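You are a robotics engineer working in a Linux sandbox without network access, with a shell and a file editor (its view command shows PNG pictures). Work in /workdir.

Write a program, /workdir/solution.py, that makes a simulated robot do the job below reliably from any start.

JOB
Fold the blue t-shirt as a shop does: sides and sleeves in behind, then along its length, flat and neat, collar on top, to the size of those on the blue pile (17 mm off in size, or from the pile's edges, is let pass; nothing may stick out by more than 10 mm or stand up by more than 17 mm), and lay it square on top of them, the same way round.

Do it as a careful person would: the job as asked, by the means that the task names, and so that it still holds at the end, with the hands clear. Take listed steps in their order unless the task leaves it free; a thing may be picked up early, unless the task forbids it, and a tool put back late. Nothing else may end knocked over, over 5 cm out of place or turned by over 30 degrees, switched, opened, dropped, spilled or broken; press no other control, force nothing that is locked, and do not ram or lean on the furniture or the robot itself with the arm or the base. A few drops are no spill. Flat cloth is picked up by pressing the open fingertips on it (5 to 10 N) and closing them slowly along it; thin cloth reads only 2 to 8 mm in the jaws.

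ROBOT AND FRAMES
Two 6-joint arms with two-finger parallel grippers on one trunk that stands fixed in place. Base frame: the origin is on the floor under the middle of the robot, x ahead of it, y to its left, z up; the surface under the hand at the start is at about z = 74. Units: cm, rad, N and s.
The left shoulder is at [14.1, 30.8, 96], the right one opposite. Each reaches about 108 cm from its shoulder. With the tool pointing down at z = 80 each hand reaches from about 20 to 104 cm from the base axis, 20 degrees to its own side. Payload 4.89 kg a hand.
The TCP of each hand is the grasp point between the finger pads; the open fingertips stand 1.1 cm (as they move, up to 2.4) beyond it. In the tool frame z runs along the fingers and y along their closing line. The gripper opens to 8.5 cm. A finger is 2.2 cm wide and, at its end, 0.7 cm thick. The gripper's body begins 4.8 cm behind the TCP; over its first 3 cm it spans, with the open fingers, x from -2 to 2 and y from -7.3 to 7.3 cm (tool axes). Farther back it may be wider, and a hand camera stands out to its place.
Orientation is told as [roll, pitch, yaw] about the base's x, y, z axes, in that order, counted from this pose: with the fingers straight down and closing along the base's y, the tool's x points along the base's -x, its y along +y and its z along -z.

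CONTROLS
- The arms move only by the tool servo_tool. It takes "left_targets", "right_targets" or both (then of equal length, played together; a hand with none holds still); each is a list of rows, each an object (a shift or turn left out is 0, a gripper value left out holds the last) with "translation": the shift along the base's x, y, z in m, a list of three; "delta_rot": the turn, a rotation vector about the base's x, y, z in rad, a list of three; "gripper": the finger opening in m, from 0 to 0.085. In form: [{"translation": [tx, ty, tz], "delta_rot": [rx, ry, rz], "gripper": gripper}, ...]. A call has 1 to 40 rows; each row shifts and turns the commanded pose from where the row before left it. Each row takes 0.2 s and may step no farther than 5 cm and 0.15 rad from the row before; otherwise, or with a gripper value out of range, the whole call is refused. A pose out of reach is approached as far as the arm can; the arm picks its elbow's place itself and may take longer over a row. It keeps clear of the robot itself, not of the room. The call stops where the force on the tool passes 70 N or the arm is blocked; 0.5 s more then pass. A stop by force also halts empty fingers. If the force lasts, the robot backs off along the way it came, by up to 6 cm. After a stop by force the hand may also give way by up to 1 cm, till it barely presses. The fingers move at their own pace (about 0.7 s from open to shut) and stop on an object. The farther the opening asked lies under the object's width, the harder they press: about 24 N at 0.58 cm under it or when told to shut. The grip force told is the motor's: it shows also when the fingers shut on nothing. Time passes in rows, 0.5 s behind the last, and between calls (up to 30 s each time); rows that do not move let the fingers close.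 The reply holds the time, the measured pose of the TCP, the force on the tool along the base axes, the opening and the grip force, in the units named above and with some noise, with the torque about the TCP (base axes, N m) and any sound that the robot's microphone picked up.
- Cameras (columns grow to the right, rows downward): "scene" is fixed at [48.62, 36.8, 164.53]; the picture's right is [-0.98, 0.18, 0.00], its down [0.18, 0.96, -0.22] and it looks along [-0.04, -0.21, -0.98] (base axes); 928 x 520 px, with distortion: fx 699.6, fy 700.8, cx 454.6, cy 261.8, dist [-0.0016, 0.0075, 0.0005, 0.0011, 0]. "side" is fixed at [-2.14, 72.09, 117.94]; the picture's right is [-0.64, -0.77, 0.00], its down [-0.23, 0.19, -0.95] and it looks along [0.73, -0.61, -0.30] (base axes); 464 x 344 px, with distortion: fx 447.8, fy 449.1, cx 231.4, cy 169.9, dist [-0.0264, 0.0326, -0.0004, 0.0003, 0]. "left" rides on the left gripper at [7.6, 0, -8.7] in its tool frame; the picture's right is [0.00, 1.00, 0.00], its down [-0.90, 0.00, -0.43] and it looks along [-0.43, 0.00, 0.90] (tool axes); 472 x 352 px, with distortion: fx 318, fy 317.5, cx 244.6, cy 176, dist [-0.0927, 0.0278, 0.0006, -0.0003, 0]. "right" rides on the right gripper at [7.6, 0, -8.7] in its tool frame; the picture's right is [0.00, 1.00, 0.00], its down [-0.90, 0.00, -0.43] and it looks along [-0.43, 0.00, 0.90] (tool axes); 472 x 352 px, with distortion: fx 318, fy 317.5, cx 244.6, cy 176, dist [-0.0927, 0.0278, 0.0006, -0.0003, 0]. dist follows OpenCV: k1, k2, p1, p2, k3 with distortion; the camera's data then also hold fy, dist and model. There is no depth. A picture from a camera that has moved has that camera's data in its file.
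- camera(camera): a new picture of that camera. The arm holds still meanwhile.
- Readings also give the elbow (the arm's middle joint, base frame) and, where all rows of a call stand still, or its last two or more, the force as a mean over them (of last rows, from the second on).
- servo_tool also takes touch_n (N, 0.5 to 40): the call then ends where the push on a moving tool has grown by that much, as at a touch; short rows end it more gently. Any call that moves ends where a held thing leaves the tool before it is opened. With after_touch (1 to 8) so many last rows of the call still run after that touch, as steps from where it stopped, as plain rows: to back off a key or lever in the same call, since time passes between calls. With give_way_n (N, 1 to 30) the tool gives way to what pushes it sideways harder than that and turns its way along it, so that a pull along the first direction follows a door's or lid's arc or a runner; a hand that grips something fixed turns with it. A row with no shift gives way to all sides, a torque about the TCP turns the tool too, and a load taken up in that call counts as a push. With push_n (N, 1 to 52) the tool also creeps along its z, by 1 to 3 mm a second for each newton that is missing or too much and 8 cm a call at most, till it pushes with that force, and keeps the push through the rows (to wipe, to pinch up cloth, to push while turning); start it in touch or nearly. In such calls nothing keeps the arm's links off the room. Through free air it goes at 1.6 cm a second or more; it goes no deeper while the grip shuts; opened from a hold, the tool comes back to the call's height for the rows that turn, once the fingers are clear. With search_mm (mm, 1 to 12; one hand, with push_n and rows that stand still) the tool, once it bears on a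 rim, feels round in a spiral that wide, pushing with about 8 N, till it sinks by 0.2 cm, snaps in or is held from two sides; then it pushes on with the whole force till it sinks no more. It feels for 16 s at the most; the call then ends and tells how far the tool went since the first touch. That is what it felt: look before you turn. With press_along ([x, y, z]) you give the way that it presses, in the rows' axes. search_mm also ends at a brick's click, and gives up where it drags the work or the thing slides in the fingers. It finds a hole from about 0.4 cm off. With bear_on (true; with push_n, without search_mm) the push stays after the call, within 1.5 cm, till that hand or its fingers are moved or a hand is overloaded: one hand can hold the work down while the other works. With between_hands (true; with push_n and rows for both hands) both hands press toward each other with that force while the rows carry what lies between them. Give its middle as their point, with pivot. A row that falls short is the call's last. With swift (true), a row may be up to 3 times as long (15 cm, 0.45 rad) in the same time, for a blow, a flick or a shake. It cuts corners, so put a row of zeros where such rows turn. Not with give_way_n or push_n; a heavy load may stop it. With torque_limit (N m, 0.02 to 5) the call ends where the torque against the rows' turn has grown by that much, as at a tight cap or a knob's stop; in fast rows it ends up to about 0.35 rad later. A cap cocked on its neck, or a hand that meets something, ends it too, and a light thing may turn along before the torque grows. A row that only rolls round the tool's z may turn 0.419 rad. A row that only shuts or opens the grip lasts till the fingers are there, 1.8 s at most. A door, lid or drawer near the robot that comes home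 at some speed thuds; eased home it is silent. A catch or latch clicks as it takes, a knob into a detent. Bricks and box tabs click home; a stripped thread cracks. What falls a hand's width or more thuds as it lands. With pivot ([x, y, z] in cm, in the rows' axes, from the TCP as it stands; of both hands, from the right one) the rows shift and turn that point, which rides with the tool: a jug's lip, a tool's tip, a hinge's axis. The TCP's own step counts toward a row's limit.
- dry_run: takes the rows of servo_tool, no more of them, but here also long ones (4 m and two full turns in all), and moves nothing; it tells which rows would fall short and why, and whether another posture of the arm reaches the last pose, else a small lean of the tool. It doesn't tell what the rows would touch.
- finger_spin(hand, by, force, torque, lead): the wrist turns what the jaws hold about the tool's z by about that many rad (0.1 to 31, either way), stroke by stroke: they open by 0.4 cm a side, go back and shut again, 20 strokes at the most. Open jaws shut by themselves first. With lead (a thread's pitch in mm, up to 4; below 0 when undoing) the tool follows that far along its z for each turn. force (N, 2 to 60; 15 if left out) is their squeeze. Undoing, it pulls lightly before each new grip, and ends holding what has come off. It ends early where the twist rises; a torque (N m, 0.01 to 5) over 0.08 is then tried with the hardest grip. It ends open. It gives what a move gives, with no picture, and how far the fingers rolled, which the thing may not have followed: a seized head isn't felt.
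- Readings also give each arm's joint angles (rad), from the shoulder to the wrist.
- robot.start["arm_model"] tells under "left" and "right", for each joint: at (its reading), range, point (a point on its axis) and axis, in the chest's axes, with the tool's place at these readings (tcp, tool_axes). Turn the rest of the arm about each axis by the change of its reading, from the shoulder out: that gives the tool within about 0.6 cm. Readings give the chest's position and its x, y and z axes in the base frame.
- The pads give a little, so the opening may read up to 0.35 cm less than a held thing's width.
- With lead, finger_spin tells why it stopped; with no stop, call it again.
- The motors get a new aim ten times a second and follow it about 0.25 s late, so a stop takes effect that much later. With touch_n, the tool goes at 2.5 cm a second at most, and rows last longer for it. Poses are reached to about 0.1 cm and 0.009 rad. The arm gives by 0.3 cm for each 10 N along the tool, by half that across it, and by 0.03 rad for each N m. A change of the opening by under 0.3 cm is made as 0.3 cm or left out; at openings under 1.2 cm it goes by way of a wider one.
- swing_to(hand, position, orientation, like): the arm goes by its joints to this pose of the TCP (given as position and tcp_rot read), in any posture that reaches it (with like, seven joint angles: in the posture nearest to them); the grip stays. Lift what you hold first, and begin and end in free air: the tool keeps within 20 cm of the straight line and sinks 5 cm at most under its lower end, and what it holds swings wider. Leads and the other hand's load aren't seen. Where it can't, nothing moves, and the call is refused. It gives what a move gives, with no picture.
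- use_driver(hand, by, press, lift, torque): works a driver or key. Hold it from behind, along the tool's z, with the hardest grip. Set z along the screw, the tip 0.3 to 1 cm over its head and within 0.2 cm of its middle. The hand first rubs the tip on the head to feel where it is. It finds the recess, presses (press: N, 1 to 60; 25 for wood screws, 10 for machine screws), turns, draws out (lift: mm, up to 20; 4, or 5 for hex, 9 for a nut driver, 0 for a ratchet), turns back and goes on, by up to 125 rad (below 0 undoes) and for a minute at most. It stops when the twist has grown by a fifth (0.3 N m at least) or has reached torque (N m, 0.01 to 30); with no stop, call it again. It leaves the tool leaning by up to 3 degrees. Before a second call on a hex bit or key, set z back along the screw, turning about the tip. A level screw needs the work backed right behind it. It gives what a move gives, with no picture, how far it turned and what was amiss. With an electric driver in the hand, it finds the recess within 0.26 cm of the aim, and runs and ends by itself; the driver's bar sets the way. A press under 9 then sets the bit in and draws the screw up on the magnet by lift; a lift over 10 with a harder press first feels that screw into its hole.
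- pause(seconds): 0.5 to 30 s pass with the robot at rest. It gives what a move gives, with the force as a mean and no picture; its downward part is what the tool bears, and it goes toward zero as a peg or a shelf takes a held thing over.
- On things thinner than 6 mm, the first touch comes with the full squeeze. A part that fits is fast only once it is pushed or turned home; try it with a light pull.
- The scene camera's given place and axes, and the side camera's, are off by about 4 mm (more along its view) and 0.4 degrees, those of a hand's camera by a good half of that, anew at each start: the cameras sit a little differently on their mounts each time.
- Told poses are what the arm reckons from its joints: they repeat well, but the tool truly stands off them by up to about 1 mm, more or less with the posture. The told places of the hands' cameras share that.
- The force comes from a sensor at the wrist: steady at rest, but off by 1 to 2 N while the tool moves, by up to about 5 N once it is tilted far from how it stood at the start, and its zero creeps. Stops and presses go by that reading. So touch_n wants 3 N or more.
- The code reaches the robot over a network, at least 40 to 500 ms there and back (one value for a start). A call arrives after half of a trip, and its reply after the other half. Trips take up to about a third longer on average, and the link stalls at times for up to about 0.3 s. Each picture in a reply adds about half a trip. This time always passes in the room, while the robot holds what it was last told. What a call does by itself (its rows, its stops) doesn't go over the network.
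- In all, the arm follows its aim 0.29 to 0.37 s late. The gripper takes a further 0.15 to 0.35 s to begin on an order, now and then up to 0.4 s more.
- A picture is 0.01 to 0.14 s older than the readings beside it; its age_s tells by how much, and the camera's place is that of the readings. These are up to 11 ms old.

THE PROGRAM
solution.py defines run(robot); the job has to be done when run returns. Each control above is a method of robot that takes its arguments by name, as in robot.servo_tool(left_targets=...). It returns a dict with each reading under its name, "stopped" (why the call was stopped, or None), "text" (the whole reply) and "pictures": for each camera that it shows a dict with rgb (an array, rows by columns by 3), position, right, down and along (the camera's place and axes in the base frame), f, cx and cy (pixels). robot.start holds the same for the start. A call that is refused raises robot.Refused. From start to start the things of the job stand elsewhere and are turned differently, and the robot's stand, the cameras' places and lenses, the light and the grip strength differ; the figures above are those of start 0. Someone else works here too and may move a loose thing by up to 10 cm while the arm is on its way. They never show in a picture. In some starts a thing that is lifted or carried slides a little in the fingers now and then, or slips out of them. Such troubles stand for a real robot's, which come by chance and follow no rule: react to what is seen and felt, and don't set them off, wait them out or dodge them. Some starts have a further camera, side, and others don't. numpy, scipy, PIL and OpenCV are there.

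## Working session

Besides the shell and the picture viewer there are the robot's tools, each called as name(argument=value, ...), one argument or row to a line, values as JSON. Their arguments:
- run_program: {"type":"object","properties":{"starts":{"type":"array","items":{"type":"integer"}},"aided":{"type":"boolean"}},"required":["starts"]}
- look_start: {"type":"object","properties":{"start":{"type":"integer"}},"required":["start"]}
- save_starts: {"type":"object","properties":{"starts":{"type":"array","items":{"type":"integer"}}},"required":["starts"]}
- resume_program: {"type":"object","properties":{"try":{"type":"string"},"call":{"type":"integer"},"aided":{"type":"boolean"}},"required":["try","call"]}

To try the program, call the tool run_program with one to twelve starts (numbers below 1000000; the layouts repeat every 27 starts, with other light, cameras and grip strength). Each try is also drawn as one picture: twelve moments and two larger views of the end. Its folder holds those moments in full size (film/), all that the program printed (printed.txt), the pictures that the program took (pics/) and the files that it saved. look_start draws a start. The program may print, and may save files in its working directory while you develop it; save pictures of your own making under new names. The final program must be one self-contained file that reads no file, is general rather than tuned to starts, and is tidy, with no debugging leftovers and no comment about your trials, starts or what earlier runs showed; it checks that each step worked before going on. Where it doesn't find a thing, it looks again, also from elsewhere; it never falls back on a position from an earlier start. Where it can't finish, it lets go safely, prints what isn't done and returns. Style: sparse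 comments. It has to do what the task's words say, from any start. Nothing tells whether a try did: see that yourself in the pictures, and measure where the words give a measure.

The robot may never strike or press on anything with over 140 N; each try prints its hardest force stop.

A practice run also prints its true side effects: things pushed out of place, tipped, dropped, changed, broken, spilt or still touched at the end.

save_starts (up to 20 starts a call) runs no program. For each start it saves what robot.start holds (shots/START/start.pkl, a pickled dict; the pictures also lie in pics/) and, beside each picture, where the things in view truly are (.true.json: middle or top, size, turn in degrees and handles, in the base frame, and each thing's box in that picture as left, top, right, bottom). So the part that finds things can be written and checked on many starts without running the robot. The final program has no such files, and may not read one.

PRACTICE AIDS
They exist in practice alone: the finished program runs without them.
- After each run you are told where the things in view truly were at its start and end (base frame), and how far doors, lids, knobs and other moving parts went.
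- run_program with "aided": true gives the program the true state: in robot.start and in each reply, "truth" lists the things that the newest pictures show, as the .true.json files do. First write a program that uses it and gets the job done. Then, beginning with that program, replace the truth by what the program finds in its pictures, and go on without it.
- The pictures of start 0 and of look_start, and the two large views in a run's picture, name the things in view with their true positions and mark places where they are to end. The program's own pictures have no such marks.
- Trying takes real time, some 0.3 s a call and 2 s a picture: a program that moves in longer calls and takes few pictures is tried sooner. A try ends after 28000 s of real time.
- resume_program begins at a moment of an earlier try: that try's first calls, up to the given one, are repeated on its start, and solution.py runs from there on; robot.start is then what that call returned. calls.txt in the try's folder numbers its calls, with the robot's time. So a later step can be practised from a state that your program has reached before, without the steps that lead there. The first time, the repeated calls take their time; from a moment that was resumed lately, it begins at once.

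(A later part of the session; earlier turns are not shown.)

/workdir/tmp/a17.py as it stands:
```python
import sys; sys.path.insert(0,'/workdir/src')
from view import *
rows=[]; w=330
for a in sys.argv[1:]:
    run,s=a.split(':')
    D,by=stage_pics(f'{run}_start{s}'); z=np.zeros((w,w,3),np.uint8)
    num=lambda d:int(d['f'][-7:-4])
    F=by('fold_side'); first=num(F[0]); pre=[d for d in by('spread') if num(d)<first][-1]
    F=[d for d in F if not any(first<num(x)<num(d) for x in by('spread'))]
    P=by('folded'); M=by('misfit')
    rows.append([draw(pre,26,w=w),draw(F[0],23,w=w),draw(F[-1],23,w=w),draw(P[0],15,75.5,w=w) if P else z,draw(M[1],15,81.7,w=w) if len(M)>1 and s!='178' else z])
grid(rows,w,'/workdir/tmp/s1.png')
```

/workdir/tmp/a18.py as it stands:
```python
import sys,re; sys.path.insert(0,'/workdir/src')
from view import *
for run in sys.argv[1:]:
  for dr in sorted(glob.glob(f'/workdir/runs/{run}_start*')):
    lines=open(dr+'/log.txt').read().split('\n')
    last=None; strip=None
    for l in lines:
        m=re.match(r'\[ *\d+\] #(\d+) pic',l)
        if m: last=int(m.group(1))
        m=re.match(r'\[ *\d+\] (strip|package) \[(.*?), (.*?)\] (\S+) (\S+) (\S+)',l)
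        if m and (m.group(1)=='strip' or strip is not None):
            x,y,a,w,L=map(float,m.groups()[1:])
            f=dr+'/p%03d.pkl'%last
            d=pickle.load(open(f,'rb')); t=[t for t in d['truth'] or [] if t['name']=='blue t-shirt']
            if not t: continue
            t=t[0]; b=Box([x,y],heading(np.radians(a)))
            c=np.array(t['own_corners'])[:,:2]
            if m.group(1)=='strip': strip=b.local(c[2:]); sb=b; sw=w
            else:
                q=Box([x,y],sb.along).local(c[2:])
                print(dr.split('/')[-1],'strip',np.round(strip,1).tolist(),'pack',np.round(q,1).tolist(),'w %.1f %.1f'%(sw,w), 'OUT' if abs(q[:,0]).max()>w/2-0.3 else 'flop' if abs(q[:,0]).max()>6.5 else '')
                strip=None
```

```bash
cd /workdir; for s in 165 178 185 168 191 180 195 187 166 172 164 173; do echo == $s; grep -v "^\[....\] #" runs/024_start$s/log.txt | grep "sleeves\|beyond\|widths\|again\|bump\|on pile\|trouble\|error\|package" | cut -c1-170 | awk '!/package/ || !seen++ || prev~/widths/ {print} {prev=$0}'; done; python3 tmp/a18.py 024; python3 tmp/a17.py 024:178 024:185 024:168 024:191 024:195 024:166 && cp tmp/s1.png tmp/s3.png &&  python3 tmp/a17.py 024:172 024:164 024:173 024:165 024:180 024:187
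```

```text
== 165
[2990] again: the shirt could not be spread
== 178
[ 785] sleeves [16.6, 15.7] [8.51, 4.6]
[ 915] sleeves [16.6, 15.7] [-0.15, 1.07]
[ 915] beyond 1 [7.99, 7.91] [2.0, 34.6]
[1064] beyond 1 [-0.42, -0.49] [2.0, 34.6]
[1064] beyond -1 [7.56, 7.67] [2.0, 34.6]
[1230] beyond -1 [0.29, 0.4] [2.0, 34.6]
[1230] widths [17.0, 17.0, 17.2, 17.2, 17.2, 17.2, 17.0]
[1414] package [34.36, 1.8] 179.33 17.3 22.35 [-0.61, -2.62] 0.93 0.75
[1435] bump 1.3 2.3 4.85 2.58 5
[2046] on pile [0.79, 0.58] -0.54 17.95 22.51 [1.28, 0.46] [[1.03, -0.58], [0.57, -0.33]]
[2316] bump 0.8 2.3 6.6 0.39 5
[2320] on pile [-0.06, 0.85] -1.51 18.23 22.67 [0.22, 1.08] [[0.28, 0.51], [0.82, -0.52]]
== 185
[ 542] sleeves [16.6, 16.6] [8.27, 6.14]
[ 672] sleeves [16.6, 16.6] [0.78, 1.03]
[ 672] beyond 1 [8.04, 8.56] [2.0, 34.1]
[ 844] beyond 1 [-0.36, 0.76] [2.0, 34.1]
[ 844] beyond -1 [7.16, 10.11] [2.0, 33.1]
[ 981] beyond -1 [-0.12, -0.58] [2.0, 33.1]
[ 981] widths [17.06, 16.86, 16.66, 17.04, 16.66, 17.06, 17.45]
[1194] package [54.09, -0.17] -176.25 17.67 22.55 [0.67, -2.85] 0.94 0.09
[1214] bump 1.3 3.1 4.42 0.22 5
[1751] on pile [0.74, -0.3] -1.83 17.93 22.04 [1.36, -0.26] [[1.02, -0.78], [-0.62, 0.41]]
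[1977] bump 0.6 2.4 -7.11 -6.59 5
[1980] on pile [0.67, -0.17] -1.37 18.11 22.04 [1.21, 0.02] [[0.61, -0.58], [-0.3, 0.21]]
== 168
[ 655] sleeves [14.2, 16.6] [3.19, 6.82]
[ 788] sleeves [14.2, 16.6] [3.3, 1.32]
[ 897] sleeves [14.2, 16.6] [1.1, 1.32]
[ 897] beyond 1 [8.0, 7.05] [2.0, 34.6]
[1026] beyond 1 [-0.61, 0.45] [2.0, 34.6]
[1026] beyond -1 [7.26, 9.84] [2.0, 34.6]
[1181] beyond -1 [-0.21, 0.36] [2.0, 34.6]
[1181] widths [16.64, 17.04, 17.04, 17.04, 17.04, 17.44, 17.64]
[1355] package [51.78, -5.79] -179.38 18.01 22.78 [-0.21, -3.37] 0.93 0.03
[1376] bump 1.1 2.7 4.75 -0.64 5
[1871] on pile [0.01, 0.11] -2.02 18.61 22.91 [0.67, -0.02] [[0.18, 0.65], [0.15, 0.43]]
[2106] bump 0.7 2.3 3.37 -2.45 5
[2109] on pile [-0.85, 0.29] -1.88 18.64 22.99 [-0.13, 0.36] [[-0.63, 1.36], [0.36, 0.37]]
== 191
[ 786] sleeves [16.6, 16.6] [7.31, 6.96]
[ 897] sleeves [16.6, 16.6] [0.16, -0.5]
[ 897] beyond 1 [7.9, 8.08] [2.0, 34.6]
[1005] beyond 1 [0.1, 0.88] [2.0, 34.6]
[1005] beyond -1 [8.49, 8.61] [2.0, 34.6]
[1156] beyond -1 [-0.06, 0.26] [2.0, 34.6]
[1156] widths [16.45, 16.44, 16.64, 16.64, 16.64, 17.04, 17.43]
[1350] package [63.43, 1.53] -178.38 17.11 22.76 [0.8, -2.53] 0.9 0.51
[1366] bump 0.9 3.0 -2.31 -2.63 5
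[1861] on pile [0.37, -0.64] -3.54 17.25 21.89 [1.54, -0.42] [[0.6, 0.74], [-1.22, 0.67]]
[2065] bump 0.9 2.3 8.46 -9.18 5
[2132] bump 0.5 2.3 -5.29 2.32 5
[2135] on pile [0.68, -0.79] -3.32 17.76 22.3 [1.69, -0.57] [[0.8, 0.54], [-1.14, 0.85]]
== 180
[ 950] sleeves [15.8, 16.6] [4.6, 5.6]
[1075] sleeves [15.8, 16.6] [-0.13, 1.14]
[1075] beyond 1 [8.04, 7.64] [2.0, 34.6]
[1261] beyond 1 [-1.76, -0.16] [2.0, 34.6]
[1261] beyond -1 [7.24, 9.46] [2.0, 33.1]
[1394] beyond -1 [1.0, -0.2] [2.0, 33.1]
[1394] widths [17.71, 17.71, 17.29, 17.49, 17.29, 17.27, 16.89]
[1628] package [54.3, -1.47] -176.15 18.16 21.7 [-1.24, -3.25] 0.93 0.14
[1648] bump 1.4 2.5 4.92 -2.1 5
[2169] on pile [-0.21, 0.1] -2.33 19.42 21.89 [0.3, 0.17] [[0.39, 1.24], [-0.45, 0.17]]
[2427] bump 1.5 2.2 -9.14 1.05 5
[2509] bump 1.1 2.2 4.86 3.55 5
[2577] bump 1.0 2.3 5.11 3.3 5
[2648] bump 0.9 2.4 5.36 1.55 5
[2715] bump 1.1 2.3 4.86 5.8 5
[2718] on pile [-1.32, 0.75] -3.91 19.3 21.98 [-0.68, 1.81] [[-0.71, 2.68], [0.68, -0.7]]
[2718] again: the shirt doesn't lie square on the pile
== 195
[ 618] sleeves [15.79, 16.6] [4.6, 6.75]
[ 803] sleeves [15.79, 16.6] [3.71, 0.62]
[ 923] sleeves [15.79, 16.6] [3.2, 0.53]
[1039] sleeves [15.79, 16.6] [2.57, 0.57]
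[1039] beyond 1 [7.92, 11.16] [2.0, 34.6]
[1201] beyond 1 [-0.57, -0.52] [2.0, 34.6]
[1201] beyond -1 [7.48, 8.71] [2.0, 34.6]
[1365] beyond -1 [0.39, -0.36] [2.0, 34.6]
[1365] widths [17.1, 17.1, 17.1, 17.08, 16.72, 16.72, 16.52]
[1597] package [42.7, -2.62] -175.81 17.07 23.45 [0.09, -3.23] 0.92 0.09
[1617] bump 1.2 2.6 4.96 1.02 5
[2162] on pile [0.55, 0.19] 1.06 17.43 22.83 [0.67, 0.3] [[0.68, -0.86], [0.45, 0.05]]
[2383] bump 0.6 2.4 6.14 -3.41 5
[2386] on pile [0.34, 0.3] -0.68 17.63 22.75 [0.46, 0.65] [[0.44, -0.31], [0.36, 0.09]]
== 187
[ 581] sleeves [15.47, 15.15] [4.6, 4.6]
[ 761] sleeves [15.47, 15.15] [-0.02, 1.82]
[ 761] beyond 1 [7.89, 6.4] [2.0, 34.6]
[ 902] beyond 1 [-0.92, 0.61] [2.0, 34.6]
[ 902] beyond -1 [7.42, 9.56] [2.0, 32.6]
[1036] beyond -1 [0.35, 1.88] [2.0, 32.6]
[1036] widths [17.41, 18.01, 18.21, 18.8, 19.01, 19.21, 19.21]
[1263] package [40.79, -0.28] 177.36 19.03 23.26 [-0.48, -2.88] 0.88 0.71
[1282] bump 1.1 2.3 -5.52 -8.38 5
[1825] on pile [0.58, -0.04] 1.58 20.5 22.32 [1.13, 0.72] [[2.49, 1.26], [-0.14, 0.05]]
[2109] bump 0.9 2.5 8.23 -7.83 5
[2184] bump 0.8 2.4 -9.27 -3.58 5
[2189] on pile [0.18, 0.13] 0.06 20.78 22.94 [0.41, 0.71] [[2.13, 1.63], [0.16, 0.14]]
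[2189] again: the shirt doesn't lie square on the pile
[2943] sleeves [14.35, 14.25] [4.6, 4.6]
[3031] sleeves [14.35, 14.25] [0.34, -0.54]
[3031] beyond 1 [7.82, 7.07] [2.0, 30.1]
[3144] beyond 1 [0.62, 2.07] [2.0, 30.1]
[3144] beyond -1 [8.54, 7.17] [2.0, 34.6]
[3265] beyond -1 [0.1, 0.34] [2.0, 34.6]
[3265] widths [17.04, 17.04, 17.24, 17.04, 16.84, 16.84, 17.24]
== 166
[ 656] sleeves [15.48, 16.6] [4.6, 6.34]
[ 798] sleeves [15.48, 16.6] [-0.59, 1.13]
[ 798] beyond 1 [7.9, 8.64] [2.0, 29.6]
[ 919] beyond 1 [-0.1, 0.83] [2.0, 29.6]
[ 919] beyond -1 [7.96, 10.58] [2.0, 33.6]
[1059] beyond -1 [0.11, -0.3] [2.0, 33.6]
[1059] widths [16.67, 16.67, 16.67, 17.07, 16.87, 17.04, 17.27]
[1281] package [54.55, 2.07] -178.9 18.41 22.72 [1.77, -3.2] 0.93 0.19
[1297] bump 1.1 2.7 -5.96 -8.61 5
[1761] on pile [0.73, -0.05] -3.2 19.26 22.3 [1.41, -0.16] [[1.35, 0.65], [-0.34, 0.19]]
[1992] bump 0.9 2.3 8.4 -4.41 5
[2060] bump 0.6 2.3 -7.6 -4.41 5
[2063] on pile [0.16, -0.26] -0.78 19.81 22.47 [0.49, -0.51] [[1.15, 1.05], [-0.34, 0.41]]
== 172
[ 792] sleeves [16.6, 16.6] [5.48, 6.32]
[ 918] sleeves [16.6, 16.6] [0.14, 1.46]
[ 918] beyond 1 [8.17, 8.18] [2.0, 34.6]
[1055] beyond 1 [-0.63, 0.38] [2.0, 34.6]
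[1055] beyond -1 [7.48, 9.53] [2.0, 34.6]
[1232] beyond -1 [-0.16, 0.08] [2.0, 34.6]
[1232] widths [16.42, 16.42, 16.62, 16.82, 17.02, 17.42, 17.42]
[1404] package [44.84, -0.2] 179.78 17.5 23.02 [0.48, -2.93] 0.92 0.53
[1425] bump 1.0 2.6 2.0 -10.51 5
[2102] on pile [0.19, -0.11] -1.48 18.81 23.1 [0.83, -0.04] [[0.94, 1.09], [0.07, 0.57]]
[2354] bump 0.5 2.5 -7.61 -10.16 5
[2357] on pile [-0.66, 0.11] -0.42 19.01 23.24 [-0.04, 0.42] [[0.05, 1.55], [0.44, 0.38]]
== 164
[1477] sleeves [14.74, 14.88] [4.6, 4.6]
[1647] sleeves [14.74, 14.88] [1.37, 0.63]
[1647] beyond 1 [8.02, 7.12] [2.0, 34.6]
[1792] beyond 1 [-0.58, 0.92] [2.0, 34.6]
[1792] beyond -1 [7.61, 8.42] [2.0, 34.6]
[1920] beyond -1 [0.29, 0.12] [2.0, 34.6]
[1920] widths [16.64, 16.84, 17.05, 16.85, 16.85, 16.85, 16.85]
[2083] package [63.4, 0.88] -179.21 17.41 22.78 [1.13, -2.11] 0.92 0.21
[2102] bump 1.4 2.3 7.3 -9.39 5
[2466] on pile [0.64, 0.01] -2.35 18.29 22.4 [1.44, 0.17] [[0.85, -0.23], [-0.14, 0.29]]
[2648] bump 0.9 2.2 -6.84 -10.13 5
[2706] bump 0.7 2.1 7.41 -2.63 5
[2710] on pile [-0.12, -0.29] -3.49 18.67 22.71 [0.27, -0.01] [[0.23, 0.94], [0.07, 0.8]]
== 173
[ 579] sleeves [16.6, 16.6] [7.79, 7.65]
[ 758] sleeves [16.6, 16.6] [-0.11, 1.15]
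[ 758] beyond 1 [7.56, 7.57] [2.0, 34.6]
[ 882] beyond 1 [-0.04, 0.36] [2.0, 34.6]
[ 882] beyond -1 [7.76, 9.66] [2.0, 34.6]
[1060] beyond -1 [-0.2, 0.7] [2.0, 34.6]
[1060] widths [16.82, 17.02, 17.02, 17.21, 17.02, 17.62, 17.82]
[1292] package [51.83, 1.02] -178.93 18.61 23.15 [0.14, -3.35] 0.87 0.68
[1314] bump 2.0 2.7 6.44 -5.33 5
[1832] on pile [1.34, -0.15] -2.07 19.54 22.73 [2.01, 0.0] [[2.48, 0.43], [-0.32, 0.81]]
[2079] bump 1.7 2.4 9.09 -2.73 5
[2162] bump 1.1 2.3 9.09 -8.48 5
[2238] bump 0.8 2.3 9.09 -3.48 5
[2241] on pile [1.26, -0.07] -2.84 19.78 22.81 [1.76, -0.2] [[2.41, 0.51], [-0.07, 0.86]]
024_start164 strip [[4.4, 14.7], [-4.8, 12.9]] pack [[2.4, -4.2], [-4.8, -3.3]] w 16.9 17.4 
024_start166 strip [[1.6, 12.0], [1.7, 12.7]] pack [[2.6, -0.9], [-6.6, 3.3]] w 16.9 18.4 flop
024_start168 strip [[5.9, 15.0], [1.2, 11.7]] pack [[6.3, -5.7], [-4.7, -0.9]] w 17.0 18.0 
024_start172 strip [[3.5, 10.5], [-0.4, 12.6]] pack [[3.0, -0.7], [-3.4, 1.1]] w 16.8 17.5 
024_start173 strip [[6.2, 12.5], [-4.1, 12.8]] pack [[6.6, -4.0], [-0.2, -0.6]] w 17.2 18.6 flop
024_start178 strip [[-3.1, 11.1], [-0.4, 10.0]] pack [[9.3, -1.0], [-6.7, -0.3]] w 17.2 17.3 OUT
024_start180 strip [[0.0, 15.0], [-0.2, 9.5]] pack [[5.8, -1.2], [-4.8, 0.6]] w 17.5 18.2 
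024_start185 strip [[5.0, 11.7], [2.6, 11.2]] pack [[4.5, -1.0], [-6.2, -0.4]] w 16.9 17.7 
024_start187 strip [[2.4, 13.2], [0.6, 13.8]] pack [[2.1, -5.6], [-1.1, -4.5]] w 18.5 19.0 
024_start191 strip [[3.9, 12.1], [-4.7, 13.2]] pack [[4.1, -2.6], [-4.7, -3.4]] w 16.6 17.1 
024_start195 strip [[-0.5, 14.7], [-1.4, 12.1]] pack [[3.1, -1.5], [-2.8, -2.3]] w 17.0 17.1 Traceback (most recent call last):
  File "/workdir/tmp/a17.py", line 8, in <module>
    F=by('fold_side'); first=num(F[0]); pre=[d for d in by('spread') if num(d)<first][-1]
                                 ~^^^
IndexError: list index out of range
```

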